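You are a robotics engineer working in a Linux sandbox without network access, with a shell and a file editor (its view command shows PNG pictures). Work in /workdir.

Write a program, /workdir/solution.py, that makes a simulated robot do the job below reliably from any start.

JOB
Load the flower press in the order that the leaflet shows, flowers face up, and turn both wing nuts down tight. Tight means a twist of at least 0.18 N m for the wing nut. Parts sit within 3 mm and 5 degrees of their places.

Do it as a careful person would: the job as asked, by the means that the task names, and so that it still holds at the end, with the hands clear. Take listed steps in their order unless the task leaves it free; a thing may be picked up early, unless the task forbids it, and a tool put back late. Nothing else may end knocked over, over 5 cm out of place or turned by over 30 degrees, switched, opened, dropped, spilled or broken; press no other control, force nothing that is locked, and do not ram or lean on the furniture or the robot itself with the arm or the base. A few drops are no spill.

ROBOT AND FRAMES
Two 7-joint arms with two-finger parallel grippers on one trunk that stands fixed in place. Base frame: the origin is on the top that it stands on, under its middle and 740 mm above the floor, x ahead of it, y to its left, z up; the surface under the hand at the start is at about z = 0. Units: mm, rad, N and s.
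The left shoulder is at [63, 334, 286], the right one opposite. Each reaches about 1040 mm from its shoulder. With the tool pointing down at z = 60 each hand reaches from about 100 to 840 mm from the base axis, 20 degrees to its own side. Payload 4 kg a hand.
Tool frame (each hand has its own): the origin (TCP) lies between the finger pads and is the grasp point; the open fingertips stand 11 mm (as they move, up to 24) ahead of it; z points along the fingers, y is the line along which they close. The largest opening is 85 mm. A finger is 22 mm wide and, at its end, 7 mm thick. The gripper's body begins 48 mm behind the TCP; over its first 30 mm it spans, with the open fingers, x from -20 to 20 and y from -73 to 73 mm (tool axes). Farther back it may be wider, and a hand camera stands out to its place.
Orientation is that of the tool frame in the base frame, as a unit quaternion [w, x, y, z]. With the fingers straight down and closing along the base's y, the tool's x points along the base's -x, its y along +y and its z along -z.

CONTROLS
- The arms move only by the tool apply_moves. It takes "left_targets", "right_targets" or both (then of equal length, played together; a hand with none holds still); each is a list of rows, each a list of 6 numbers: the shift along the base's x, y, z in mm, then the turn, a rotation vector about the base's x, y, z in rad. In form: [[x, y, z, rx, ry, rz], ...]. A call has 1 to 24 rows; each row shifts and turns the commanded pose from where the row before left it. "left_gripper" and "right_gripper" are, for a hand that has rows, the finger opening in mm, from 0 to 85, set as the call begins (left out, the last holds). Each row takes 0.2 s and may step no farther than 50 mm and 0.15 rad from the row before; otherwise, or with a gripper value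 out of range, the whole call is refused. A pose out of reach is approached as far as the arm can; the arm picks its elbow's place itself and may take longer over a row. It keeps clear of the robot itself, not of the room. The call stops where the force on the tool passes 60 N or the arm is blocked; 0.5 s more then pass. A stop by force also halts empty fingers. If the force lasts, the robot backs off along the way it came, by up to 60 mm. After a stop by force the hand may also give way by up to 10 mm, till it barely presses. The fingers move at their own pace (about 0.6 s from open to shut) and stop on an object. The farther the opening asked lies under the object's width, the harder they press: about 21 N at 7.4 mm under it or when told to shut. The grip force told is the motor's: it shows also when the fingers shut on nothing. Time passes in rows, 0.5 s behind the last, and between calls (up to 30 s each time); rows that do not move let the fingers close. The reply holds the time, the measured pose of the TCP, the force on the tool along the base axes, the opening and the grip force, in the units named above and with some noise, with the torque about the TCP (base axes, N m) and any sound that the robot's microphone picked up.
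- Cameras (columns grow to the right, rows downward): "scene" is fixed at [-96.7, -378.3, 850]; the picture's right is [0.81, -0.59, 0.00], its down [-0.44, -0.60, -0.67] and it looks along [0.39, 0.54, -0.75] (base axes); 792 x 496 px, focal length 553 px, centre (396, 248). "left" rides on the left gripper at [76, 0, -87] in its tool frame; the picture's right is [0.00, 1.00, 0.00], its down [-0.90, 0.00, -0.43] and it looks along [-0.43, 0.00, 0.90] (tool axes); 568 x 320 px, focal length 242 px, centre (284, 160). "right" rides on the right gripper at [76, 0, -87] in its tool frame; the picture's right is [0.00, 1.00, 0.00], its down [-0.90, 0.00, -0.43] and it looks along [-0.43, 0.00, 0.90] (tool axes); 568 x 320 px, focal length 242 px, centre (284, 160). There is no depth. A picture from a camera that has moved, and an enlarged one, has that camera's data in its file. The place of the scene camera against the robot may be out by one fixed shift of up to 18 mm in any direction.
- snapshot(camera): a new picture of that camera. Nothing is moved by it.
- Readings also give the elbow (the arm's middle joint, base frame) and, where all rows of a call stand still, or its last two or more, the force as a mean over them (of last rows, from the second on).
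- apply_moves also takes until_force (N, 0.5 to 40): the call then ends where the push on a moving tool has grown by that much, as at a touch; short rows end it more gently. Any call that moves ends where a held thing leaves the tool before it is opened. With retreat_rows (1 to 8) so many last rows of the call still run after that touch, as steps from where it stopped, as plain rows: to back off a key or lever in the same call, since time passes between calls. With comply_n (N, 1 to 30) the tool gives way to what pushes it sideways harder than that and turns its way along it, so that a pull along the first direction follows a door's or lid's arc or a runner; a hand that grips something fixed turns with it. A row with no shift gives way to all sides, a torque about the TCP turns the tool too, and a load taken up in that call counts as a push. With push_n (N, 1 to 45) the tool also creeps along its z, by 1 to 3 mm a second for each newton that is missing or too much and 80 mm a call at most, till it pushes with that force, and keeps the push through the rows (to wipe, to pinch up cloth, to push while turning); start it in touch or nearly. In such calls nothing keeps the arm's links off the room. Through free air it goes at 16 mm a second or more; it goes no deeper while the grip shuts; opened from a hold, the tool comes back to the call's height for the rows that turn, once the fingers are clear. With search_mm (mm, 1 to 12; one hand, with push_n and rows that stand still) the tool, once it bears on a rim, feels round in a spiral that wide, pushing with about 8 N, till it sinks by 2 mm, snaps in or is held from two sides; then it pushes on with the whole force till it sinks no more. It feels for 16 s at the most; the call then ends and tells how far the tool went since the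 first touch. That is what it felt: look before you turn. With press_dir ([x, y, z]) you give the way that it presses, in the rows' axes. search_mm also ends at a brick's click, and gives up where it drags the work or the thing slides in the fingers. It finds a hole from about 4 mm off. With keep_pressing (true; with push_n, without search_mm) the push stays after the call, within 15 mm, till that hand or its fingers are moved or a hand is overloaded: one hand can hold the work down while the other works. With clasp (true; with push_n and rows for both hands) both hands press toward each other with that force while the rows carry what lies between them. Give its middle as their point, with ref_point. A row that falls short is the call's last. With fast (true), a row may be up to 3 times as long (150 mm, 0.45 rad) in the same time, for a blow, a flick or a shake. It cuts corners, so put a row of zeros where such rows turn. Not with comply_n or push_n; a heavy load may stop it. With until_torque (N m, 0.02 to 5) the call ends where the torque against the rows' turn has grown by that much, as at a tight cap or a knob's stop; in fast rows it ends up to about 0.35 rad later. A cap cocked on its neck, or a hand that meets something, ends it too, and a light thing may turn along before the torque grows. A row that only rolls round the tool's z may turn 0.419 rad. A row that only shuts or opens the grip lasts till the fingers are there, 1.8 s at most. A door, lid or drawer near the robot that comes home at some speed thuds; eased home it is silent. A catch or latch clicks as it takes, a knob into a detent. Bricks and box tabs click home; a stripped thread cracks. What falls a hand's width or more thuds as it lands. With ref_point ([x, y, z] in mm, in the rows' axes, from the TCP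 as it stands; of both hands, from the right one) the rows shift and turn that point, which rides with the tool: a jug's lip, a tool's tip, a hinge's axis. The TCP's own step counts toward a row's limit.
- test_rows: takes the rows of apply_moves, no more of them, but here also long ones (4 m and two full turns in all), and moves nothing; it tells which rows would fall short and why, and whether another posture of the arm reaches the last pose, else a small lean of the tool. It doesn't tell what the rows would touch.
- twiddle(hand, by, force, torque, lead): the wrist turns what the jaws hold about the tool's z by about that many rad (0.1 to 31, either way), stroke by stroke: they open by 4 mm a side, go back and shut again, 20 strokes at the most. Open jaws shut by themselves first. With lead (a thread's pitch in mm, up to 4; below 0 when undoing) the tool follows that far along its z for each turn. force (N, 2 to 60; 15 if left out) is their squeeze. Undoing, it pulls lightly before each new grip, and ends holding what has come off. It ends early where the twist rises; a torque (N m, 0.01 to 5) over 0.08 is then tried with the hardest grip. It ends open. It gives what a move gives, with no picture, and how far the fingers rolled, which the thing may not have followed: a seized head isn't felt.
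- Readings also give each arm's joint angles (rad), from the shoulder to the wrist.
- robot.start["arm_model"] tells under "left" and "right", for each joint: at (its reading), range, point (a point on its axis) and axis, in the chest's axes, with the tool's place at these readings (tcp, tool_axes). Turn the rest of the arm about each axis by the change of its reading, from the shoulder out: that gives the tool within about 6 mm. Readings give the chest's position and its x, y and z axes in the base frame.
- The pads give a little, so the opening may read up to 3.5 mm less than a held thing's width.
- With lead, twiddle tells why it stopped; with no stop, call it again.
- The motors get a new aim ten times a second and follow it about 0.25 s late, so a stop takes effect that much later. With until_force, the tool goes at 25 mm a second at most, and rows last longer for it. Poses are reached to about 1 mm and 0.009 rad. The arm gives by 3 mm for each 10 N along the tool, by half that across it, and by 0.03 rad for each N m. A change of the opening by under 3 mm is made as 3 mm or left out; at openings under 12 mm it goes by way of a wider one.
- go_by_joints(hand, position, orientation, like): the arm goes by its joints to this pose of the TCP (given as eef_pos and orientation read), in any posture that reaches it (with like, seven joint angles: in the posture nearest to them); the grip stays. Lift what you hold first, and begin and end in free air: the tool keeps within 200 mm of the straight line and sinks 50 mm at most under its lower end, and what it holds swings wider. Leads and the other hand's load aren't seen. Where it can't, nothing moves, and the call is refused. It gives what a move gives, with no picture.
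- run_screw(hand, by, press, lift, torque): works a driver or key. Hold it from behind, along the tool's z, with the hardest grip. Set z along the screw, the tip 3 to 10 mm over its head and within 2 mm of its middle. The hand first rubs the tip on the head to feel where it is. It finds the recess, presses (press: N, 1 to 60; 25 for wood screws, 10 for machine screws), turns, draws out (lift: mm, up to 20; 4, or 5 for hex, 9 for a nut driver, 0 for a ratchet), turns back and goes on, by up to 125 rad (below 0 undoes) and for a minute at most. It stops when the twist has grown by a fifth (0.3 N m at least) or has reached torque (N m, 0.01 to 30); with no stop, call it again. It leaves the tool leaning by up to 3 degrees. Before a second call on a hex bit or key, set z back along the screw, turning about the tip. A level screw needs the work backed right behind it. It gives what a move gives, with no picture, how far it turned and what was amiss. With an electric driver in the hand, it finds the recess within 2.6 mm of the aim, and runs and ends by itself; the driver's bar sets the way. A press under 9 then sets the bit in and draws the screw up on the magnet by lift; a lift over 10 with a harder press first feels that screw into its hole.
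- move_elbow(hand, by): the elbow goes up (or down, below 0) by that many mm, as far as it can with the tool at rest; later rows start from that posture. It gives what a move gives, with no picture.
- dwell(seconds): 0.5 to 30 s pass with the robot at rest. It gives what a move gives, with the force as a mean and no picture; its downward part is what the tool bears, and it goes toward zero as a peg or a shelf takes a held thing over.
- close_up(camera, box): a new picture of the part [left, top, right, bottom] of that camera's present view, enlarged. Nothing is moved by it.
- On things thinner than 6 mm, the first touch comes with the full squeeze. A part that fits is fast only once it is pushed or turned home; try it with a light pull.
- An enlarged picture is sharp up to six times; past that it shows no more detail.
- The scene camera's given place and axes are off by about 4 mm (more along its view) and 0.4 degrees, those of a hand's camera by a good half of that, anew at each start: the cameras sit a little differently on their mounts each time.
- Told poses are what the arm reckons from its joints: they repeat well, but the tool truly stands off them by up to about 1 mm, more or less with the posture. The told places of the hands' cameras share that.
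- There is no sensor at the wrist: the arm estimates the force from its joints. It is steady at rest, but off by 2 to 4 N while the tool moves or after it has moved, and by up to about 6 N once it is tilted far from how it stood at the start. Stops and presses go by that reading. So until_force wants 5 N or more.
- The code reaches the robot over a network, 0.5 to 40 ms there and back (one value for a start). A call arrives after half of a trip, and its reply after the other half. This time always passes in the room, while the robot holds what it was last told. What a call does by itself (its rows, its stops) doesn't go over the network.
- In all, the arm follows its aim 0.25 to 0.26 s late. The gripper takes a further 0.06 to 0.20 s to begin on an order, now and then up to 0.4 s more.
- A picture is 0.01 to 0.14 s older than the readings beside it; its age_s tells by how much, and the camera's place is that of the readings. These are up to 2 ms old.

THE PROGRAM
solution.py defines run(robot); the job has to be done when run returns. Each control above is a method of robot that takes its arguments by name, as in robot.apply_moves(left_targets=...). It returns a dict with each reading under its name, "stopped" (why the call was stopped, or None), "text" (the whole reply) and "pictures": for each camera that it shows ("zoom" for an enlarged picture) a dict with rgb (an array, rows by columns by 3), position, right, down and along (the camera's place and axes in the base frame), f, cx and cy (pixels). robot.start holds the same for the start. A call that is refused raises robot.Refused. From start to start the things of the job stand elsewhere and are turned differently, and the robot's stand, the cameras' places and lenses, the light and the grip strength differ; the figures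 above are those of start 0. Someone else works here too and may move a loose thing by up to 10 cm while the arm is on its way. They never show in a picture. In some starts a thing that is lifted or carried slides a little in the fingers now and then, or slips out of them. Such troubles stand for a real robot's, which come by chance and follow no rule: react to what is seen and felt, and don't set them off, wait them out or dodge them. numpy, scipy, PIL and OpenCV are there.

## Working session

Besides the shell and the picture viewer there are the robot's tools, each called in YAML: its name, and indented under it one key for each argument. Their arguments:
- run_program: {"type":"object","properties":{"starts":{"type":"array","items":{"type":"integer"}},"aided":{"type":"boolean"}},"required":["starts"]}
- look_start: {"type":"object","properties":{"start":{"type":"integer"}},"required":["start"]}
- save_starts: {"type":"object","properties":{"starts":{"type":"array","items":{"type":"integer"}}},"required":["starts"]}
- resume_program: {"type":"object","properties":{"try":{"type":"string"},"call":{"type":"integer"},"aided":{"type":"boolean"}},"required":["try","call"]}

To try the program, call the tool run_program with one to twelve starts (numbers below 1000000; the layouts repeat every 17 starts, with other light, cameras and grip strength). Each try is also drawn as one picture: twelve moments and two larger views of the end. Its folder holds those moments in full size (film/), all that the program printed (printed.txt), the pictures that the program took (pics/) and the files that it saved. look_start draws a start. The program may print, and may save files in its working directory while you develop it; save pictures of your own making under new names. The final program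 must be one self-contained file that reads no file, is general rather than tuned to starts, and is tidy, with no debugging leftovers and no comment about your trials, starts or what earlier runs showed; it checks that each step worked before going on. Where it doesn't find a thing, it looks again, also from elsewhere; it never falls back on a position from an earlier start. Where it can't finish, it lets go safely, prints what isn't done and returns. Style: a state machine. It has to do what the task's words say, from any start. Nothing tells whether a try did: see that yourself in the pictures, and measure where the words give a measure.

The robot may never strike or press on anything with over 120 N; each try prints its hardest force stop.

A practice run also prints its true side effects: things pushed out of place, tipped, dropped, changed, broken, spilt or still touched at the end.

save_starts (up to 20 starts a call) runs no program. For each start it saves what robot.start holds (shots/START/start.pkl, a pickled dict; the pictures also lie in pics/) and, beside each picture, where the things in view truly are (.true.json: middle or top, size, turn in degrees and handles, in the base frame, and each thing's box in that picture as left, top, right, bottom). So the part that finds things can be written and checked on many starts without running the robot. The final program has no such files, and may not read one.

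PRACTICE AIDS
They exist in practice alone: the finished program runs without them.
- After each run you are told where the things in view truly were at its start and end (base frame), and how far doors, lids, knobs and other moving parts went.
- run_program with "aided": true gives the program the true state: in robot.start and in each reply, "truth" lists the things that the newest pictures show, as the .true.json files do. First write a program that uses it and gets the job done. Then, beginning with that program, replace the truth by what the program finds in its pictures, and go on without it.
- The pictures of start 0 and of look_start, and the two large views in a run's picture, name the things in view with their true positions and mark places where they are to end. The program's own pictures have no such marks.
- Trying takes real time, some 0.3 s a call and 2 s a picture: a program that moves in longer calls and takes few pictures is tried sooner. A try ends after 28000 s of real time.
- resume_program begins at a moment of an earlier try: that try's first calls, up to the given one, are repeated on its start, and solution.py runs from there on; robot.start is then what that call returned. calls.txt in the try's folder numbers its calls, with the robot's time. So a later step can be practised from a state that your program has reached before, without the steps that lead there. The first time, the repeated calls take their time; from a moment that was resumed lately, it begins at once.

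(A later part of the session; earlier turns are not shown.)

run_program:
  starts: [103,104,105,106,107,108,109,110,111,112,113,114]

```text
start 103: the program ran to its end; ended at 782 s after 715 calls; force stops 0; side effects: none; picture: runs/024_start103/film.png
truly, at the start (base frame, mm): press base middle [341.0, 76.0, 30.0], turned -79.0 degrees; vent card middle [428.0, -190.0, 14.0], turned -82.0 degrees; violet blotter middle [231.0, 371.0, 14.0], turned -78.0 degrees; felt pad middle [403.0, 407.0, 14.0], turned -78.0 degrees; daisy blotter middle [341.0, -202.0, 14.0], turned -82.0 degrees; vent card middle [317.0, 389.0, 14.0], turned -78.0 degrees; top board middle [565.0, -227.0, 28.0], turned -62.0 degrees; wing nut middle [178.0, 150.0, 11.0], turned 164.0 degrees; wing nut middle [277.0, -60.0, 11.0], turned -40.0 degrees; flower press leaflet middle [615.0, 129.0, 133.0], turned -79.0 degrees; slatted rest middle [428.0, -190.0, 6.0], turned -82.0 degrees; slatted rest middle [317.0, 389.0, 6.0], turned -78.0 degrees
truly, at the end (base frame, mm): press base middle [335.0, 76.0, 30.0], turned -78.0 degrees; vent card middle [334.0, 76.0, 18.0], turned 102.0 degrees; violet blotter middle [334.0, 76.0, 22.0], turned -78.0 degrees; felt pad middle [334.0, 76.0, 26.0], turned 102.0 degrees; daisy blotter middle [334.0, 76.0, 30.0], turned 102.0 degrees; vent card middle [370.0, 272.0, 9.0], turned -77.0 degrees; top board middle [565.0, -227.0, 28.0], turned -62.0 degrees; wing nut middle [178.0, 150.0, 11.0], turned 164.0 degrees; wing nut middle [277.0, -60.0, 11.0], turned -40.0 degrees; teal letter middle [136.0, 657.0, 42.0], turned -83.0 degrees; wooden bird middle [295.0, 729.0, 22.0], turned -67.0 degrees
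194 Setback: dropped on purpose
400 Setback: dropped on purpose
465 Setback: the fingers did not close on the vent card as they should
531 Setback: the fingers did not close on the vent card as they should
769 Giving up: 'recover' keeps failing.
782 Not done: the vent card is not in the press; the top board is not in the press; a wing nut

start 104: the program ran to its end; ended at 1264 s after 1102 calls; force stops 1, the hardest at 60 N; side effects: none; picture: runs/024_start104/film.png
truly, at the start (base frame, mm): press base middle [341.0, 146.0, 30.0], turned -79.0 degrees; vent card middle [424.0, -113.0, 14.0], turned -84.0 degrees; violet blotter middle [186.0, 401.0, 14.0], turned -62.0 degrees; felt pad middle [341.0, 484.0, 14.0], turned -62.0 degrees; daisy blotter middle [336.0, -123.0, 14.0], turned -84.0 degrees; vent card middle [263.0, 442.0, 14.0], turned -62.0 degrees; top board middle [561.0, -104.0, 25.0], turned 130.0 degrees; wing nut middle [214.0, -16.0, 11.0], turned 72.0 degrees; flower press leaflet middle [615.0, 200.0, 133.0], turned -79.0 degrees; slatted rest middle [424.0, -113.0, 6.0], turned -84.0 degrees; slatted rest middle [263.0, 442.0, 6.0], turned -62.0 degrees
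truly, at the end (base frame, mm): press base middle [339.0, 140.0, 30.0], turned -80.0 degrees; vent card middle [339.0, 141.0, 18.0], turned 100.0 degrees; violet blotter middle [339.0, 140.0, 22.0], turned -80.0 degrees; felt pad middle [339.0, 140.0, 26.0], turned 100.0 degrees; daisy blotter middle [339.0, 140.0, 30.0], turned -80.0 degrees; vent card middle [339.0, 140.0, 34.0], turned -80.0 degrees; top board middle [339.0, 140.0, 53.0], turned 100.0 degrees; wing nut middle [353.0, 61.0, 58.0], turned -75.0 degrees; wing nut middle [319.0, 158.0, 58.0], turned 103.0 degrees
229 Setback: dropped on purpose
280 Setback: the fingers did not close on the daisy blotter as they should
351 Setback: the daisy blotter has left the fingers
401 Setback: the left hand stopped in row 3 (left hand): the force on the tool passed its limi
1264 Giving up: 'choose' keeps failing.
1264 Not done: a wing nut is not tight.

start 105: the program ran to its end; ended at 1350 s after 1194 calls; force stops 0; side effects: none; picture: runs/024_start105/film.png
truly, at the start (base frame, mm): press base middle [328.0, 64.0, 30.0], turned -85.0 degrees; vent card middle [445.0, -205.0, 14.0], turned -93.0 degrees; violet blotter middle [220.0, 375.0, 14.0], turned -85.0 degrees; felt pad middle [396.0, 390.0, 14.0], turned -85.0 degrees; daisy blotter middle [357.0, -199.0, 14.0], turned -93.0 degrees; vent card middle [308.0, 382.0, 14.0], turned -85.0 degrees; top board middle [536.0, -300.0, 26.0], turned 58.0 degrees; wing nut middle [143.0, 146.0, 11.0], turned 176.0 degrees; wing nut middle [125.0, -65.0, 11.0], turned -105.0 degrees; flower press leaflet middle [615.0, 129.0, 133.0], turned -79.0 degrees; slatted rest middle [445.0, -205.0, 6.0], turned -93.0 degrees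; slatted rest middle [308.0, 382.0, 6.0], turned -85.0 degrees
truly, at the end (base frame, mm): press base middle [325.0, 57.0, 30.0], turned -93.0 degrees; vent card middle [325.0, 57.0, 18.0], turned 87.0 degrees; violet blotter middle [326.0, 56.0, 22.0], turned -93.0 degrees; felt pad middle [326.0, 57.0, 26.0], turned 87.0 degrees; top board middle [326.0, 57.0, 53.0], turned 87.0 degrees; wing nut middle [321.0, -23.0, 58.0], turned -74.0 degrees; wing nut middle [330.0, 137.0, 58.0], turned -75.0 degrees; teal letter middle [136.0, 657.0, 42.0], turned -83.0 degrees; wooden bird middle [295.0, 729.0, 22.0], turned -67.0 degrees
288 Setback: dropped on purpose
399 Setback: dropped on purpose
905 Setback: dropped on purpose
1350 The press is loaded and both wing nuts are tight.

start 106: the program ran to its end; ended at 1253 s after 1073 calls; force stops 0; side effects: none; picture: runs/024_start106/film.png
truly, at the start (base frame, mm): press base middle [377.0, -30.0, 30.0], turned -79.0 degrees; vent card middle [423.0, -334.0, 14.0], turned -60.0 degrees; violet blotter middle [178.0, 197.0, 14.0], turned -60.0 degrees; felt pad middle [331.0, 284.0, 14.0], turned -60.0 degrees; daisy blotter middle [347.0, -378.0, 14.0], turned -60.0 degrees; vent card middle [254.0, 240.0, 14.0], turned -60.0 degrees; top board middle [475.0, -272.0, 29.0], turned 134.0 degrees; wing nut middle [230.0, -144.0, 11.0], turned 113.0 degrees; wing nut middle [296.0, -221.0, 11.0], turned 47.0 degrees; flower press leaflet middle [650.0, 23.0, 133.0], turned -79.0 degrees; slatted rest middle [423.0, -334.0, 6.0], turned -60.0 degrees; slatted rest middle [254.0, 240.0, 6.0], turned -60.0 degrees
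truly, at the end (base frame, mm): press base middle [374.0, -27.0, 30.0], turned -85.0 degrees; violet blotter middle [373.0, -27.0, 22.0], turned -85.0 degrees; daisy blotter middle [373.0, -28.0, 30.0], turned -85.0 degrees; vent card middle [374.0, -27.0, 18.0], turned -85.0 degrees; top board middle [374.0, -28.0, 53.0], turned 95.0 degrees; wing nut middle [381.0, -107.0, 58.0], turned 165.0 degrees; wing nut middle [244.0, -235.0, 11.0], turned 42.0 degrees; pink letter middle [235.0, 645.0, 42.0], turned -73.0 degrees; teal letter middle [172.0, 551.0, 42.0], turned -83.0 degrees; wooden bird middle [331.0, 623.0, 22.0], turned -67.0 degrees; purple letter middle [145.0, 638.0, 42.0], turned -76.0 degrees
102 Setback: dropped on purpose
195 Setback: dropped on purpose
429 Setback: dropped on purpose
454 Setback: the top board is not where it seemed to be
1253 Giving up: 'recover' keeps failing.
1253 Not done: a wing nut is not tight.

start 107: the program ran to its end; ended at 1221 s after 1103 calls; force stops 0; side effects: none; picture: runs/024_start107/film.png
truly, at the start (base frame, mm): press base middle [324.0, 128.0, 30.0], turned -81.0 degrees; vent card middle [401.0, -136.0, 14.0], turned -84.0 degrees; violet blotter middle [198.0, 457.0, 14.0], turned -91.0 degrees; felt pad middle [374.0, 453.0, 14.0], turned -91.0 degrees; daisy blotter middle [313.0, -145.0, 14.0], turned -84.0 degrees; vent card middle [286.0, 455.0, 14.0], turned -91.0 degrees; top board middle [541.0, -204.0, 27.0], turned 110.0 degrees; wing nut middle [184.0, 194.0, 11.0], turned -169.0 degrees; wing nut middle [172.0, 102.0, 11.0], turned 116.0 degrees; flower press leaflet middle [615.0, 199.0, 133.0], turned -79.0 degrees; slatted rest middle [401.0,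 -136.0, 6.0], turned -84.0 degrees; slatted rest middle [286.0, 455.0, 6.0], turned -91.0 degrees
truly, at the end (base frame, mm): press base middle [326.0, 122.0, 30.0], turned -84.0 degrees; violet blotter middle [326.0, 121.0, 22.0], turned -84.0 degrees; felt pad middle [326.0, 122.0, 26.0], turned -85.0 degrees; top board middle [326.0, 121.0, 53.0], turned 95.0 degrees; wing nut middle [334.0, 42.0, 58.0], turned -80.0 degrees; wing nut middle [268.0, 122.0, 11.0], turned -112.0 degrees; slatted rest middle [286.0, 455.0, 6.0], turned -91.0 degrees
117 Setback: dropped on purpose
179 Setback: dropped on purpose
839 Setback: dropped on purpose
866 Setback: a finger meets something beside the wing nut
1215 Giving up: 'pick' keeps failing.
1221 Not done: a wing nut is not tight.

start 108: the program ran to its end; ended at 1389 s after 1279 calls; force stops 0; side effects: none; picture: runs/024_start108/film.png
truly, at the start (base frame, mm): press base middle [341.0, 76.0, 30.0], turned -79.0 degrees; vent card middle [255.0, -182.0, 14.0], turned -79.0 degrees; violet blotter middle [247.0, 374.0, 14.0], turned -80.0 degrees; felt pad middle [421.0, 405.0, 14.0], turned -80.0 degrees; daisy blotter middle [169.0, -199.0, 14.0], turned -79.0 degrees; vent card middle [334.0, 389.0, 14.0], turned -80.0 degrees; top board middle [350.0, -239.0, 27.0], turned 99.0 degrees; wing nut middle [177.0, 121.0, 11.0], turned -67.0 degrees; wing nut middle [202.0, -9.0, 11.0], turned 82.0 degrees; flower press leaflet middle [615.0, 129.0, 133.0], turned -79.0 degrees; slatted rest middle [255.0, -182.0, 6.0], turned -79.0 degrees; slatted rest middle [334.0, 389.0, 6.0], turned -80.0 degrees
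truly, at the end (base frame, mm): press base middle [343.0, 79.0, 30.0], turned -72.0 degrees; felt pad middle [342.0, 78.0, 26.0], turned 108.0 degrees; vent card middle [342.0, 78.0, 18.0], turned -72.0 degrees; top board middle [342.0, 80.0, 53.0], turned -72.0 degrees; wing nut middle [317.0, 155.0, 58.0], turned -77.0 degrees; wing nut middle [368.0, 3.0, 58.0], turned 101.0 degrees; teal letter middle [136.0, 657.0, 42.0], turned -83.0 degrees; wooden bird middle [295.0, 729.0, 22.0], turned -67.0 degrees
180 Setback: dropped on purpose
251 Setback: dropped on purpose
403 Setback: dropped on purpose
823 Setback: the wing nut is not where it seemed to be
1389 The press is loaded and both wing nuts are tight.

start 109: the program ran to its end; ended at 1336 s after 1241 calls; force stops 0; side effects: none; picture: runs/024_start109/film.png
truly, at the start (base frame, mm): press base middle [341.0, 76.0, 30.0], turned -79.0 degrees; vent card middle [355.0, -239.0, 14.0], turned -76.0 degrees; violet blotter middle [259.0, 350.0, 14.0], turned -66.0 degrees; felt pad middle [420.0, 422.0, 14.0], turned -66.0 degrees; daisy blotter middle [269.0, -260.0, 14.0], turned -76.0 degrees; vent card middle [339.0, 386.0, 14.0], turned -66.0 degrees; top board middle [479.0, -209.0, 29.0], turned -33.0 degrees; wing nut middle [182.0, 152.0, 11.0], turned 27.0 degrees; wing nut middle [211.0, -46.0, 11.0], turned 123.0 degrees; flower press leaflet middle [615.0, 129.0, 133.0], turned -79.0 degrees; slatted rest middle [355.0, -239.0, 6.0], turned -76.0 degrees; slatted rest middle [339.0, 386.0, 6.0], turned -66.0 degrees
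truly, at the end (base frame, mm): press base middle [336.0, 77.0, 30.0], turned -88.0 degrees; top board middle [335.0, 77.0, 53.0], turned -87.0 degrees; wing nut middle [339.0, -3.0, 58.0], turned 90.0 degrees; wing nut middle [333.0, 157.0, 58.0], turned 100.0 degrees; teal letter middle [136.0, 657.0, 42.0], turned -83.0 degrees; slatted rest middle [355.0, -239.0, 6.0], turned -76.0 degrees; wooden bird middle [295.0, 729.0, 22.0], turned -67.0 degrees
219 Setback: dropped on purpose
402 Setback: dropped on purpose
890 Setback: dropped on purpose
1336 The press is loaded and both wing nuts are tight.

start 110: the program ran to its end; ended at 1170 s after 1055 calls; force stops 0; side effects: none; picture: runs/024_start110/film.png
truly, at the start (base frame, mm): press base middle [377.0, -30.0, 30.0], turned -79.0 degrees; vent card middle [415.0, -331.0, 14.0], turned -69.0 degrees; violet blotter middle [183.0, 211.0, 14.0], turned -58.0 degrees; felt pad middle [331.0, 305.0, 14.0], turned -58.0 degrees; daisy blotter middle [333.0, -363.0, 14.0], turned -69.0 degrees; vent card middle [257.0, 258.0, 14.0], turned -58.0 degrees; top board middle [521.0, -323.0, 29.0], turned 105.0 degrees; wing nut middle [266.0, -133.0, 11.0], turned 12.0 degrees; wing nut middle [202.0, 38.0, 11.0], turned 134.0 degrees; slatted rest middle [415.0, -331.0, 6.0], turned -69.0 degrees; flower press leaflet middle [650.0, 23.0, 133.0], turned -79.0 degrees; slatted rest middle [257.0, 258.0, 6.0], turned -58.0 degrees
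truly, at the end (base frame, mm): press base middle [376.0, -33.0, 30.0], turned -81.0 degrees; vent card middle [375.0, -34.0, 18.0], turned -81.0 degrees; violet blotter middle [376.0, -33.0, 22.0], turned -81.0 degrees; felt pad middle [376.0, -32.0, 26.0], turned 99.0 degrees; top board middle [375.0, -33.0, 53.0], turned 99.0 degrees; wing nut middle [358.0, -55.0, 58.0], turned 86.0 degrees; wing nut middle [389.0, -112.0, 58.0], turned -90.0 degrees; pink letter middle [235.0, 645.0, 42.0], turned -73.0 degrees; teal letter middle [172.0, 551.0, 42.0], turned -83.0 degrees; wooden bird middle [331.0, 623.0, 22.0], turned -67.0 degrees; purple letter middle [145.0, 638.0, 42.0], turned -76.0 degrees
138 Setback: the right hand stopped in row 6 (right hand): the held thing left the tool
208 Setback: dropped on purpose
239 Setback: the left hand stopped in row 7 (left hand): the held thing left the tool
384 Setback: dropped on purpose
1166 Giving up: 'pick' keeps failing.
1170 Not done: a wing nut is not tight.

start 111: the program ran to its end; ended at 1350 s after 1231 calls; force stops 0; side effects: none; picture: runs/024_start111/film.png
truly, at the start (base frame, mm): press base middle [341.0, 76.0, 30.0], turned -79.0 degrees; vent card middle [405.0, -208.0, 14.0], turned -74.0 degrees; violet blotter middle [240.0, 350.0, 14.0], turned -67.0 degrees; felt pad middle [402.0, 418.0, 14.0], turned -67.0 degrees; daisy blotter middle [321.0, -231.0, 14.0], turned -74.0 degrees; vent card middle [321.0, 384.0, 14.0], turned -67.0 degrees; top board middle [492.0, -260.0, 27.0], turned -82.0 degrees; wing nut middle [216.0, -63.0, 11.0], turned -88.0 degrees; wing nut middle [161.0, -36.0, 11.0], turned 153.0 degrees; flower press leaflet middle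 [615.0, 129.0, 133.0], turned -79.0 degrees; slatted rest middle [405.0, -208.0, 6.0], turned -74.0 degrees; slatted rest middle [321.0, 384.0, 6.0], turned -67.0 degrees
truly, at the end (base frame, mm): press base middle [340.0, 73.0, 30.0], turned -82.0 degrees; vent card middle [340.0, 72.0, 18.0], turned -83.0 degrees; violet blotter middle [340.0, 72.0, 22.0], turned -83.0 degrees; felt pad middle [341.0, 73.0, 26.0], turned 98.0 degrees; daisy blotter middle [340.0, 72.0, 30.0], turned 98.0 degrees; top board middle [341.0, 73.0, 53.0], turned -82.0 degrees; wing nut middle [351.0, -7.0, 58.0], turned 3.0 degrees; wing nut middle [330.0, 152.0, 58.0], turned -160.0 degrees; teal letter middle [136.0, 657.0, 42.0], turned -83.0 degrees; wooden bird middle [295.0, 729.0, 22.0], turned -67.0 degrees
261 Setback: dropped on purpose
288 Setback: the fingers did not close on the vent card as they should
368 Setback: dropped on purpose
451 Setback: the left hand stopped in row 5 (left hand): the held thing left the tool
1350 The press is loaded and both wing nuts are tight.

start 112: the program ran to its end; ended at 1364 s after 1217 calls; force stops 0; side effects: none; picture: runs/024_start112/film.png
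truly, at the start (base frame, mm): press base middle [341.0, 146.0, 30.0], turned -79.0 degrees; vent card middle [358.0, -161.0, 14.0], turned -79.0 degrees; violet blotter middle [195.0, 419.0, 14.0], turned -69.0 degrees; felt pad middle [359.0, 482.0, 14.0], turned -69.0 degrees; daisy blotter middle [272.0, -177.0, 14.0], turned -79.0 degrees; vent card middle [277.0, 450.0, 14.0], turned -69.0 degrees; top board middle [432.0, -149.0, 29.0], turned -84.0 degrees; wing nut middle [146.0, -15.0, 11.0], turned 17.0 degrees; wing nut middle [127.0, 187.0, 11.0], turned 49.0 degrees; slatted rest middle [358.0, -161.0, 6.0], turned -79.0 degrees; slatted rest middle [277.0, 450.0, 6.0], turned -69.0 degrees; flower press leaflet middle [615.0, 200.0, 133.0], turned -79.0 degrees; wooden bird middle [295.0, 800.0, 22.0], turned -67.0 degrees
truly, at the end (base frame, mm): press base middle [329.0, 146.0, 30.0], turned -88.0 degrees; vent card middle [328.0, 146.0, 18.0], turned 92.0 degrees; violet blotter middle [329.0, 145.0, 22.0], turned -87.0 degrees; top board middle [330.0, 147.0, 53.0], turned 93.0 degrees; wing nut middle [333.0, 66.0, 58.0], turned 98.0 degrees; wing nut middle [326.0, 226.0, 58.0], turned 120.0 degrees; slatted rest middle [277.0, 450.0, 6.0], turned -69.0 degrees
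152 Setback: dropped on purpose
370 Setback: dropped on purpose
448 Setback: dropped on purpose
868 Setback: a finger meets something beside the toppled wing nut
1364 The press is loaded and both wing nuts are tight.

start 113: the program ran to its end; ended at 1382 s after 1240 calls; force stops 0; side effects: none; picture: runs/024_start113/film.png
truly, at the start (base frame, mm): press base middle [299.0, -19.0, 30.0], turned -65.0 degrees; vent card middle [406.0, -274.0, 14.0], turned -76.0 degrees; violet blotter middle [215.0, 222.0, 14.0], turned -63.0 degrees; felt pad middle [373.0, 301.0, 14.0], turned -63.0 degrees; daisy blotter middle [320.0, -296.0, 14.0], turned -76.0 degrees; vent card middle [294.0, 261.0, 14.0], turned -63.0 degrees; top board middle [491.0, -253.0, 29.0], turned -76.0 degrees; wing nut middle [174.0, 127.0, 11.0], turned 102.0 degrees; wing nut middle [156.0, -65.0, 11.0], turned -50.0 degrees; flower press leaflet middle [615.0, 58.0, 133.0], turned -79.0 degrees; slatted rest middle [406.0, -274.0, 6.0], turned -76.0 degrees; slatted rest middle [294.0, 261.0, 6.0], turned -63.0 degrees
truly, at the end (base frame, mm): press base middle [304.0, -17.0, 30.0], turned -73.0 degrees; vent card middle [304.0, -17.0, 18.0], turned -73.0 degrees; violet blotter middle [303.0, -17.0, 22.0], turned -73.0 degrees; felt pad middle [303.0, -16.0, 26.0], turned 107.0 degrees; daisy blotter middle [304.0, -16.0, 30.0], turned -73.0 degrees; top board middle [304.0, -18.0, 53.0], turned -72.0 degrees; wing nut middle [328.0, -94.0, 58.0], turned 80.0 degrees; wing nut middle [280.0, 59.0, 58.0], turned -1.0 degrees; wooden bird middle [295.0, 659.0, 22.0], turned -67.0 degrees; pink letter middle [200.0, 680.0, 42.0], turned -73.0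 degrees
143 Setback: dropped on purpose
165 Setback: a finger meets something beside the violet blotter
192 Setback: a finger meets something beside the violet blotter
384 Setback: dropped on purpose
1382 The press is loaded and both wing nuts are tight.

start 114: the program ran to its end; ended at 1341 s after 1274 calls; force stops 0; side effects: none; picture: runs/024_start114/film.png
truly, at the start (base frame, mm): press base middle [341.0, 146.0, 30.0], turned -79.0 degrees; vent card middle [448.0, -144.0, 14.0], turned -89.0 degrees; violet blotter middle [188.0, 386.0, 14.0], turned -72.0 degrees; felt pad middle [356.0, 441.0, 14.0], turned -72.0 degrees; daisy blotter middle [361.0, -148.0, 14.0], turned -87.0 degrees; vent card middle [272.0, 414.0, 14.0], turned -72.0 degrees; top board middle [585.0, -224.0, 25.0], turned -17.0 degrees; wing nut middle [182.0, 66.0, 11.0], turned -28.0 degrees; wing nut middle [121.0, 46.0, 11.0], turned 155.0 degrees; slatted rest middle [449.0, -144.0, 6.0], turned -87.0 degrees; flower press leaflet middle [615.0, 199.0, 133.0], turned -79.0 degrees; slatted rest middle [272.0, 414.0, 6.0], turned -72.0 degrees
truly, at the end (base frame, mm): press base middle [334.0, 146.0, 30.0], turned -84.0 degrees; vent card middle [333.0, 147.0, 18.0], turned 96.0 degrees; violet blotter middle [333.0, 146.0, 22.0], turned -84.0 degrees; felt pad middle [333.0, 147.0, 26.0], turned 96.0 degrees; daisy blotter middle [333.0, 147.0, 30.0], turned 96.0 degrees; vent card middle [335.0, 147.0, 34.0], turned -84.0 degrees; top board middle [334.0, 146.0, 53.0], turned 96.0 degrees; wing nut middle [342.0, 67.0, 58.0], turned -84.0 degrees; wing nut middle [326.0, 226.0, 58.0], turned 112.0 degrees
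133 Setback: dropped on purpose
348 Setback: dropped on purpose
406 Setback: the right hand falls short by 21 mm
503 Setback: dropped on purpose
1340 The press is loaded and both wing nuts are tight.
```

```bash
cd /workdir; grep -h RECHECK runs/024*/log.txt; show(){ awk -v a=$2 -v b=$3 '$2>=a && $2<=b' runs/024_start$1/log.txt | grep -v ' press \|stroke \|regrip\|turn_nut\|changed by as much\| hold ' | cut -c1-${4:-170}; }; show 103 395 720 | head -90
```

```text
1186 1338 RECHECK [-0.1   0.11  0.33  0.37  0.44  0.4   0.48] base 0.02
1270 1377 RECHECK [0.06 0.33 0.33 0.42 0.49 0.53 0.63] base 0.06
1234 1327 RECHECK [0.24 0.6  0.73 0.86 0.84 0.71 0.83] base 0.21
1222 1338 RECHECK [0.   0.32 0.35 0.34 0.37 0.46 0.51] base 0.08
1208 1352 RECHECK [-0.03  0.19  0.4   0.44  0.47  0.54  0.5 ] base -0.02
1229 1367 RECHECK [0.25 0.46 0.68 0.74 0.73 0.8  0.75] base 0.20
1266 1330 RECHECK [0.04 0.2  0.43 0.49 0.64 0.51 0.69] base 0.12
 348  397 DROP vent card [346.61 159.26 117.29] [ 81.59 -21.67 116.6 ]
 350  400 PRINT Setback: dropped on purpose
 350  400 STATE recover
 350  400 STATE survey
 357  407 survey [341.02  75.01   0.7 ] ('wing', [180.0, 150.0], 1.0, True) ('wing', [279.0, -61.0], 1.0, True) ('top ', [562.0, -225.0], 1.0, True) ('vent', [372.0, 174.
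 357  407 STATE choose
 357  407 choose vent card [372.23 174.    10.  ] True 2.83 right 0 3.14 0 68
 357  407 STATE examine
 365  417 measure vent card 0.90 0.12 [371.13 176.23  18.16] [132.22  38.38] True
 365  417 STATE drag
 369  426 drag [23.22 21.07 -0.  ] [ 23.47  23.72 -15.48] [-2.8, -0.9, 14.0]
 370  428 STATE examine
 376  432 measure vent card 0.94 0.09 [376.69 181.7   12.04] [129.7   22.97] True
 376  432 STATE drag
 380  442 drag [28.34 23.51 -0.  ] [ 27.99  25.4  -10.67] [-2.1, -2.8, 13.5]
 381  443 STATE examine
 387  448 measure vent card 0.94 0.10 [382.85 185.4   10.45] [129.59  19.91] True
 387  448 STATE pick
 387  448 pick 4.34 -12 0 0.35 59
 394  459 measure vent card 0.86 0.08 [383.52 185.79   9.57] [129.57  21.43] True
 399  463 down 0.63 0.79
 400  465 PRINT Setback: the fingers did not close on the vent card as they should
 400  465 STATE recover
 402  467 STATE survey
 411  477 survey [341.02  75.01   0.7 ] ('top ', [563.0, -222.0], 1.0, True) ('vent', [369.0, 177.0], 0.92, True) ('wing', [280.0, -61.0], 0.92, True) ('wing', [181.0, 15
 411  477 STATE choose
 411  477 choose vent card [346.56  68.82  10.  ] True 4.09 left 0 0 0 68
 411  477 STATE examine
 415  486 STATE choose
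 415  486 choose vent card [368.27 180.03  10.  ] True 5.60 left 0 3.14 0 68
 415  486 STATE examine
 423  495 measure vent card 0.91 0.10 [367.43 178.5   12.34] [119.75  24.9 ] True
 423  495 STATE drag
 427  504 drag [31.48 18.04 -0.  ] [32.3  15.99 -9.85] [-2.5, -0.4, 10.1]
 428  505 STATE examine
 434  510 measure vent card 0.90 0.09 [376.09 180.86  10.83] [118.1   19.82] True
 434  510 STATE drag
 438  519 drag [33.19 17.72 -0.  ] [33.86 17.24 -9.33] [-1.7, 0.1, 10.2]
 439  520 STATE examine
 445  524 measure vent card 0.91 0.08 [383.87 183.31   9.33] [117.7   16.75] True
 445  524 STATE pick
 445  524 pick 6.56 -24 3.14 0 63
 448  526 measure vent card 0.93 0.06 [384.07 183.45   9.12] [117.66  17.11] True
 450  529 down 0.04 0.55
 451  531 PRINT Setback: the fingers did not close on the vent card as they should
 451  531 STATE recover
 453  533 STATE survey
 461  541 survey [341.02  75.01   0.7 ] ('wing', [280.0, -60.0], 1.0, True) ('top ', [563.0, -223.0], 1.0, True) ('wing', [179.0, 150.0], 0.97, True) ('vent', [376.0, 179
 461  541 STATE choose
 461  541 choose vent card [327.75 162.23  10.  ] True 4.00 right 0 3.14 0 68
 461  541 STATE examine
 468  552 measure vent card 0.92 0.09 [372.2  177.41  11.01] [109.69  20.96] True
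 468  552 STATE drag
 472  561 drag [35.17 12.57 -0.  ] [35.89 14.82 -9.43] [-3.8, -1.4, 15.0]
 473  562 STATE examine
 479  566 measure vent card 0.91 0.10 [380.72 180.31   9.08] [108.81  18.44] True
 479  566 STATE drag
 483  576 drag [35.92 12.24 -0.  ] [ 33.46  15.83 -12.13] [-7.1, -3.3, 17.6]
 484  576 STOP apply_moves stopped in row 2 (right hand): the held thing left the tool; the commanded pose is now the measured one
 484  576 STATE examine
 490  580 measure vent card 0.95 0.08 [408.57 193.77   0.  ] [108.05   0.  ] True
 490  580 STATE pick
 490  580 pick 0.62 0 3.14 0 68
 493  582 measure vent card 0.91 0.07 [408.52 193.77   0.  ] [107.98   0.  ] True
 496  586 down -0.73 1.03
 499  589 STATE bring_layer
 503  592 STATE thread_layer
 511  599 in (0, 0) 10.21 [ 0.28 -0.68 59.2  -0.4  -0.04 -0.12] [0.2, -0.7, -1.8]
 516  602 in (2, 0) 10.21 [ 0.57 -0.18 59.21  0.21 -0.18 -0.12] [0.8, -0.6, -0.6]
 523  607 in (-2, 0) 9.85 [ 0.63  0.02 58.85  0.21 -0.08 -0.2 ] [0.1, 1.8, -1.2]
 530  612 in (0, 1.6) 10.18 [ 0.34 -0.21 59.19  0.02  0.21 -0.06] [0.0, -1.1, -1.8]
 536  617 in (0, -1.6) 10.25 [ 0.6  -0.12 59.25  0.12 -0.04 -0.22] [-1.1, -0.6, -0.2]
 539  619 STATE bring_layer
 543  622 STATE thread_layer
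 551  628 in (0, 0) 9.93 [-0.29 -1.08 58.93 -0.    0.02  0.12] [0.6, -0.8, -2.1]
 558  633 in (2, 0) 11.01 [ 0.63 -0.35 60.01 -0.02 -0.15 -0.  ] [1.6, 0.0, 0.4]
 565  638 in (-2, 0) 10.07 [ 0.05 -0.7  59.08  0.34  0.15 -0.23] [0.0, -0.7, -0.6]
 572  643 in (0, 1.6) 10.44 [ 0.21  0.44 59.43 -0.2  -0.11 -0.14] [-0.6, 1.4, 1.7]
 579  648 in (0, -1.6) 10.00 [ 0.58 -0.15 59.   -0.08  0.18 -0.21] [0.1, -0.3, -0.3]
 582  650 STATE bring_layer
 586  653 STATE thread_layer
 594  660 in (0, 0) 10.01 [ 0.15 -0.44 59.01  0.03  0.24  0.13] [1.5, -0.3, -0.1]
 601  665 in (2, 0) 10.51 [-0.21  0.03 59.5  -0.27 -0.21  0.12] [1.5, 0.3, -2.0]
 608  670 in (-2, 0) 10.23 [ 0.27  0.03 59.23 -0.1  -0.09 -0.1 ] [-0.8, -0.4, 1.0]
 612  673 in (0, 1.6) 10.84 [ 0.02  0.3  59.83  0.17 -0.59  0.06] [-0.7, -0.7, -1.6]
 619  678 in (0, -1.6) 10.16 [-0.14 -0.2  59.17 -0.    0.34  0.24] [1.1, -0.3, -1.0]
 622  680 STATE bring_layer
 626  683 STATE thread_layer
 634  689 in (0, 0) 9.70 [ 0.15  0.34 58.6   0.07  0.25 -0.02] [0.2, -1.3, 1.3]
 641  694 in (2, 0) 9.49 [ 0.79 -0.45 58.18 -0.24 -0.07  0.22] [-1.5, -0.8, -2.0]
```

```bash
cd /workdir && show(){ awk -v a=$2 -v b=$3 '$2>=a && $2<=b' runs/024_start$1/log.txt | grep -v ' press \|stroke \|regrip\|turn_nut\|changed by as much\| hold \|STATE choose' | cut -c1-${4:-170}; }; echo 104; show 104 225 420; grep -n DROP runs/024_start104/log.txt; show 104 900 1050 | head -50
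```

```text
104
 197  227 DROP daisy blotter [354.37 170.77 109.23] [ 21.95 -17.56 108.99]
 199  229 PRINT Setback: dropped on purpose
 199  229 STATE recover
 199  229 STATE survey
 205  234 survey [341.42 145.83   0.24] ('vent', [264.0, 442.0], 1.0, True) ('top ', [560.0, -104.0], 1.0, True) ('wing', [184.0, 81.0], 0.97, True) ('wing', [215.0, -15.
 205  234 choose daisy blotter [384.47 157.46  10.  ] True 3.18 left 0 0 0 68
 205  234 STATE examine
 212  244 measure daisy blotter 0.91 0.11 [379.01 164.27  18.58] [101.    37.42] True
 212  244 STATE drag
 216  252 drag [31.18  6.09 -0.  ] [ 31.84   4.59 -14.94] [1.9, -1.8, 10.2]
 217  254 STATE examine
 223  258 measure daisy blotter 0.93 0.10 [383.23 165.19  16.35] [101.16  33.93] True
 223  258 STATE drag
 227  266 drag [32.57  6.39 -0.  ] [ 34.39   6.04 -15.16] [2.9, -1.5, 8.8]
 228  268 STATE examine
 234  273 measure daisy blotter 0.95 0.10 [385.73 166.03  15.56] [101.08  32.25] True
 234  273 STATE pick
 234  273 pick 3.87 12 0 0 63
 237  276 measure daisy blotter 0.94 0.06 [386.13 166.28  14.69] [101.19  32.2 ] True
 239  278 down 1.32 1.86
 240  280 PRINT Setback: the fingers did not close on the daisy blotter as they should
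 240  280 STATE recover
 242  282 STATE survey
 249  290 survey [341.42 145.83   0.24] ('vent', [264.0, 441.0], 1.0, True) ('top ', [560.0, -104.0], 1.0, True) ('wing', [184.0, 80.0], 0.97, True) ('wing', [215.0, -15.
 249  290 choose daisy blotter [386.01 163.03  10.  ] True 6.00 right 0 3.14 0 68
 249  290 STATE examine
 256  300 measure daisy blotter 0.94 0.10 [382.99 165.27  16.18] [101.23  33.16] True
 256  300 STATE drag
 260  310 drag [32.85  6.5  -0.  ] [ 31.23   9.79 -13.73] [-3.7, -3.2, 13.1]
 261  312 STATE examine
 267  315 measure daisy blotter 0.97 0.09 [389.   165.96  11.82] [101.29  24.21] True
 267  315 STATE drag
 271  324 drag [35.77  7.17 -0.  ] [34.75 10.27 -9.27] [-5.3, -3.5, 15.7]
 272  326 STATE examine
 278  331 measure daisy blotter 0.96 0.08 [399.3  169.34   9.8 ] [101.51  18.03] True
 278  331 STATE pick
 278  331 pick 9.00 -12 3.14 0 63
 281  333 measure daisy blotter 0.96 0.06 [399.42 169.24   9.54] [101.5   17.73] True
 283  336 down 0.03 0.62
 286  339 STATE bring_layer
 290  342 STATE thread_layer
 298  351 STOP apply_moves stopped in row 3 (right hand): the held thing left the tool; the commanded pose is now the measured one
 298  351 in (0, 0) 1.98 [-0.02 -1.71 50.98 -0.52 -0.03  0.2 ] [2.7, -1.2, -1.1]
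 299  351 PRINT Setback: the daisy blotter has left the fingers
 299  351 STATE recover
 301  353 STATE survey
 307  358 survey [340.11 145.48   0.44] ('vent', [264.0, 442.0], 1.0, True) ('top ', [561.0, -103.0], 1.0, True) ('dais', [361.0, 162.0], 0.97, True) ('wing', [183.0, 82.
 307  358 choose daisy blotter [360.59 161.85  10.  ] True 5.98 left 12 0 0 63
 307  358 STATE examine
 314  369 measure daisy blotter 0.89 0.10 [354.59 146.6   46.06] [94.82 10.13] True
 314  369 STATE pick
 314  369 pick 1.55 12 0 0 68
 317  372 measure daisy blotter 0.90 0.07 [354.8  146.45  45.93] [94.89 10.27] True
 319  375 down 0.02 0.41
 322  377 STATE bring_layer
 326  381 STATE thread_layer
 334  388 in (0, 0) -0.04 [ 0.04 -0.19 48.94 -0.59 -0.14 -0.14] [2.5, 0.6, -1.2]
 335  388 STATE lower_layer
 336  389 seat -0.38 -4.38 [1.3, -0.4, 0.1]
 337  390 STATE inspect_layer
 339  392 inspect 0.92 True [ 0.48  0.54  1.2   0.    0.   -0.  ]
 339  392 STATE count_layer
 339  392 PRINT The daisy blotter is in the press.
 339  392 choose vent card [521.7  310.45  10.  ] True 1.34 left 0 0 0 68
 339  392 STATE examine
 344  401 STOP apply_moves stopped in row 3 (left hand): the force on the tool passed its limit at 60 N (the readings are from after the stop); the commanded pose is now 
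 344  401 PRINT Setback: the left hand stopped in row 3 (left hand): the force on the tool passed its limit at 60 N (the readings are from after the stop)
 344  401 STATE recover
 344  401 STATE survey
 349  405 survey [342.61 145.59   0.57] ('vent', [264.0, 442.0], 1.0, True) ('top ', [559.0, -104.0], 1.0, True) ('wing', [184.0, 82.0], 0.97, True) ('wing', [215.0, -16.
 349  405 choose vent card [263.73 441.96  10.  ] True 1.60 right 0 0 0.50 68
 349  405 STATE examine
93: 197  227 DROP daisy blotter [354.37 170.77 109.23] [ 21.95 -17.56 108.99]
217: 405  471 DROP top board [528.01 -78.48 116.96] [-258.78 -132.18  116.37]
375: 833  922 DROP wing nut [319.89 160.31 113.33] [ 23.19  17.05 112.62]
 821  906 measure wing nut 0.93 0.00 [214.75 -15.71   0.  ] [71.42  0.  ] True
 821  906 STATE pick
 821  906 pick 0.56 0 -0.39 0 40
 825  911 measure wing nut 0.87 0.00 [214.57 -16.11   0.  ] [71.56  0.  ] True
 827  915 down 0.39 0.70
 829  918 flange 30.20 25.50 18.40 [1.8, -1.4, 0.0]
 832  920 STATE bring_nut
 833  922 DROP wing nut [319.89 160.31 113.33] [ 23.19  17.05 112.62]
 835  924 PRINT Setback: dropped on purpose
 835  924 STATE recover
 835  924 STATE survey
 842  931 survey [340.8  140.56   0.71] ('wing', [322.0, 160.0], 1.0, True) ('wing', [525.0, -48.0], 0.59, True) ('wing', [438.0, -54.0], 0.42, True) ('wing', [601.0, 52.
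 842  931 choose wing nut [321.54 159.63  52.  ] True 0.60 right 0 -0.39 0 40
 842  931 STATE examine
 852  942 measure wing nut 0.82 0.00 [318.84 158.    48.46] [102.85   0.  ] True
 852  942 STATE pick
 852  942 pick 3.66 0 -0.39 0 40
 856  949 measure wing nut 0.80 0.00 [319.22 158.04  49.1 ] [103.57   0.  ] True
 860  954 down 13.59 13.62
 860  954 PRINT Setback: a finger meets something beside the wing nut
 860  954 STATE recover
 860  954 STATE survey
 868  962 survey [340.8  140.56   0.71] ('wing', [323.0, 159.0], 1.0, True) ('wing', [601.0, 52.0], 0.39, True) ('wing', [328.0, -63.0], 0.38, True)
 868  962 choose wing nut [322.66 159.16  52.  ] True 2.08 left 0 -0.39 0 40
 868  962 STATE examine
 877  974 measure wing nut 0.83 0.00 [318.93 157.96  48.01] [102.85   0.  ] True
 877  974 STATE pick
 877  974 pick 4.81 0 2.75 0 40
 881  979 measure wing nut 0.82 0.00 [319.15 157.91  48.57] [103.57   0.  ] True
 884  983 down 13.82 13.82
 884  983 PRINT Setback: a finger meets something beside the wing nut
 884  983 STATE recover
 884  983 STATE survey
 892  991 survey [340.8  140.56   0.71] ('wing', [317.0, 153.0], 0.94, True) ('wing', [601.0, 52.0], 0.39, True)
 892  991 choose wing nut [317.34 152.86  52.  ] True 3.06 right 0 -0.39 0 32
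 892  991 STATE examine
 899 1000 measure wing nut 0.81 0.00 [319.12 157.85  49.12] [103.21   0.  ] True
 899 1000 STATE pick
 899 1000 pick 6.23 0 -0.39 0 32
 904 1007 measure wing nut 0.81 0.00 [319.2  157.94  49.2 ] [103.57   0.  ] True
 906 1011 down 14.59 14.61
 906 1011 PRINT Setback: a finger meets something beside the wing nut
 906 1011 STATE recover
 906 1011 STATE survey
 914 1018 survey [340.8  140.56   0.71] ('wing', [325.0, 159.0], 1.0, True) ('wing', [601.0, 52.0], 0.39, True)
 914 1018 choose wing nut [601.42  52.43   0.  ] True 4.06 right 0 2.75 0 32
 914 1018 STATE examine
 920 1030 choose wing nut [608.13  14.05   0.  ] True 3.43 right 0 2.75 0 26
 920 1030 STATE examine
 926 1034 measure wing nut 0.50 0.00 [659.89  -2.95 -10.36] [150.   0.] True
```

```bash
cd /workdir && awk '$2>=585 && $2<=660' runs/024_start103/log.txt | grep ' press \| hold ' | head -14 | cut -c1-150;  awk '$2>=700' runs/024_start103/log.txt | grep -v ' press \| hold \| in \|changed by' | cut -c1-150 | head -40; grep -n 'survey \[' runs/024_start104/log.txt | sed -n 5p | cut -c1-600; show(){ awk -v a=$2 -v b=$3 '$2>=a && $2<=b' runs/024_start$1/log.txt | grep -v ' press \|stroke \|regrip\|turn_nut\|changed by as much\| hold \|STATE choose' | cut -c1-${4:-170}; }; echo 106; show 106 860 1100 | head -60
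```

```text
 499  589 hold 0.94 0.16 1.41 [-1.2   1.14  0.4   0.   -0.    0.  ]
 501  590 hold 0.94 0.16 0.17 [-0.06  0.03 -0.12 -0.    0.    0.  ]
 503  592 hold 0.92 0.16 0.34 [ 0.04 -0.06  0.18 -0.    0.    0.  ]
 503  592 press 0.59 0.44 [334.64  74.93   0.73] 101.63 False False
 506  595 hold 0.94 0.14 0.23 [-0.14 -0.02  0.04 -0.    0.    0.  ]
 512  599 hold 0.86 0.14 0.25 [-0.06  0.    0.2   0.    0.    0.  ]
 517  602 hold 0.93 0.15 0.16 [0.1  0.02 0.04 0.   0.   0.  ]
 524  607 hold 0.94 0.15 0.44 [-0.08  0.05  0.23 -0.   -0.    0.  ]
 531  612 hold 0.94 0.14 0.29 [ 0.02 -0.04 -0.13 -0.   -0.   -0.  ]
 537  617 hold 0.87 0.16 0.67 [-0.01  0.07  0.27  0.    0.   -0.  ]
 541  620 hold 0.94 0.17 1.11 [ 0.18  0.01 -0.44  0.   -0.01  0.  ]
 543  622 hold 0.94 0.16 0.21 [ 0.   -0.05  0.07 -0.    0.    0.  ]
 543  622 press 0.59 0.44 [334.71  75.24   0.75] 101.58 False False
 546  624 hold 0.94 0.14 0.28 [-0.16 -0.01  0.07  0.    0.    0.  ]
 665  712 STATE bring_layer
 670  718 REFUSED go_by_joints it found no way there; nothing moved
 670  718 PRINT Setback: the right hand has no way there: it found no way there; nothing moved
 670  718 STATE recover
 670  718 STATE put_back
 674  724 REFUSED go_by_joints it found no way there; nothing moved
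 674  724 PRINT Setback: the right hand has no way there: it found no way there; nothing moved
 674  724 STATE recover
 674  724 STATE put_back
 678  730 REFUSED go_by_joints it found no way there; nothing moved
 678  730 PRINT Setback: the right hand has no way there: it found no way there; nothing moved
 678  730 STATE recover
 678  730 STATE put_back
 682  736 REFUSED go_by_joints it found no way there; nothing moved
 682  736 PRINT Setback: the right hand has no way there: it found no way there; nothing moved
 682  736 STATE recover
 682  736 STATE put_back
 686  741 REFUSED go_by_joints it found no way there; nothing moved
 686  741 PRINT Setback: the right hand has no way there: it found no way there; nothing moved
 686  741 STATE recover
 686  741 STATE put_back
 690  747 REFUSED go_by_joints it found no way there; nothing moved
 690  747 PRINT Setback: the right hand has no way there: it found no way there; nothing moved
 690  747 STATE recover
 690  747 STATE put_back
 694  753 REFUSED go_by_joints it found no way there; nothing moved
 694  753 PRINT Setback: the right hand has no way there: it found no way there; nothing moved
 694  753 STATE recover
 694  753 STATE put_back
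 698  759 REFUSED go_by_joints it found no way there; nothing moved
 698  759 PRINT Setback: the right hand has no way there: it found no way there; nothing moved
 698  759 STATE recover
 698  759 STATE put_back
 702  764 REFUSED go_by_joints it found no way there; nothing moved
 702  764 PRINT Setback: the right hand has no way there: it found no way there; nothing moved
 702  764 STATE recover
 702  764 STATE put_back
 706  769 REFUSED go_by_joints it found no way there; nothing moved
 706  769 PRINT Setback: the right hand has no way there: it found no way there; nothing moved
 706  769 PRINT Giving up: 'recover' keeps failing.
182: 349  405 survey [342.61 145.59   0.57] ('vent', [264.0, 442.0], 1.0, True) ('top ', [559.0, -104.0], 1.0, True) ('wing', [184.0, 82.0], 0.97, True) ('wing', [215.0, -16.0], 0.89, True) ('wing', [259.0, -74.0], 0.85, True) ('top ', [584.0, 31.0], 0.77, False) ('vent', [652.0, 10.0], 0.69, True) ('vent', [582.0, 383.0], 0.65, True) ('vent', [637.0, 239.0], 0.62, True) ('vent', [530.0, 299.0], 0.58, True) ('top ', [437.0, -67.0], 0.54, True) ('vent', [576.0, 178.0], 0.53, True) ('top ', [689.0, -65.0], 0.5, True) ('vent', [394.0, 97.0], 0.5, True) ('vent', [720.0, 36.0], 0.48, True) ('top ',
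106
 790  880 flange 79.30 74.10 18.10 [-0.6, 1.5, -0.2]
 836  922 flange 79.00 73.10 18.50 [-0.6, 2.2, 5.4]
 853  935 STATE count_nut
 854  936 PRINT A wing nut is tight.
 854  936 choose wing nut [ 246.08 -235.36    0.  ] True 5.00 left 0 -0.39 0 40
 854  936 STATE examine
 858  942 REFUSED go_by_joints it found no way there; nothing moved
 858  942 PRINT Setback: the left hand has no way there: it found no way there; nothing moved
 858  942 STATE recover
 858  942 STATE survey
 865  951 survey [374.14 -26.84   0.57] ('wing', [246.0, -235.0], 0.83, True)
 865  951 choose wing nut [ 245.79 -234.98    0.  ] True 6.40 right 0 -0.39 0 40
 865  951 STATE examine
 872  957 measure wing nut 0.84 0.00 [ 243.65 -235.02    0.  ] [41.28  0.  ] True
 872  957 STATE pick
 872  957 pick 6.02 0 -0.39 0 40
 877  967 measure wing nut 0.81 0.00 [ 243.71 -235.32    0.  ] [41.63  0.  ] True
 881  971 PRINT Setback: the right hand falls short by 15 mm
 881  971 STATE recover
 881  971 STATE survey
 888  980 survey [374.14 -26.84   0.57] ('wing', [247.0, -235.0], 0.81, True)
 888  980 choose wing nut [ 247.16 -235.26    0.  ] True 7.81 right 0 -0.39 0 32
 888  980 STATE examine
 895  986 measure wing nut 0.83 0.00 [ 243.68 -234.79    0.  ] [41.13  0.  ] True
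 895  986 STATE pick
 895  986 pick 7.41 0 -0.39 0 32
 900  993 PRINT Setback: the right hand falls short by 10 mm
 900  993 STATE recover
 900  993 STATE survey
 908 1002 survey [374.14 -26.84   0.57] ('wing', [246.0, -236.0], 0.83, True)
 908 1002 choose wing nut [ 246.34 -235.62    0.  ] True 8.76 left 0 2.75 0 32
 908 1002 STATE examine
 921 1027 REFUSED go_by_joints it found no way there; nothing moved
 921 1027 PRINT Setback: the left hand has no way there: it found no way there; nothing moved
 921 1027 STATE recover
 921 1027 STATE survey
 924 1027 survey [374.14 -26.84   0.57] ('wing', [240.0, -245.0], 0.78, True)
 924 1027 choose wing nut [ 239.89 -244.79    0.  ] True 10.44 left 0 2.75 0 26
 924 1027 STATE examine
 937 1052 REFUSED go_by_joints it found no way there; nothing moved
 937 1052 PRINT Setback: the left hand has no way there: it found no way there; nothing moved
 937 1052 STATE recover
 937 1052 STATE survey
 940 1052 survey [374.14 -26.84   0.57] ('wing', [246.0, -236.0], 0.86, True)
 940 1052 choose wing nut [ 245.51 -235.76    0.  ] True 11.28 right 0 -0.39 0 26
 940 1052 STATE examine
 947 1058 measure wing nut 0.85 0.00 [ 243.41 -235.42    0.  ] [40.7  0. ] True
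 947 1058 STATE pick
 947 1058 pick 10.96 0 -0.39 0 26
 953 1065 measure wing nut 0.81 0.00 [ 243.62 -235.69    0.  ] [41.42  0.  ] True
 957 1069 PRINT Setback: the right hand falls short by 15 mm
 957 1069 STATE recover
 957 1069 STATE survey
 964 1077 survey [374.14 -26.84   0.57] ('wing', [240.0, -245.0], 0.78, True)
 964 1077 choose wing nut [ 240.33 -244.6     0.  ] True 12.96 left 0 2.75 0 40
 964 1077 STATE examine
```

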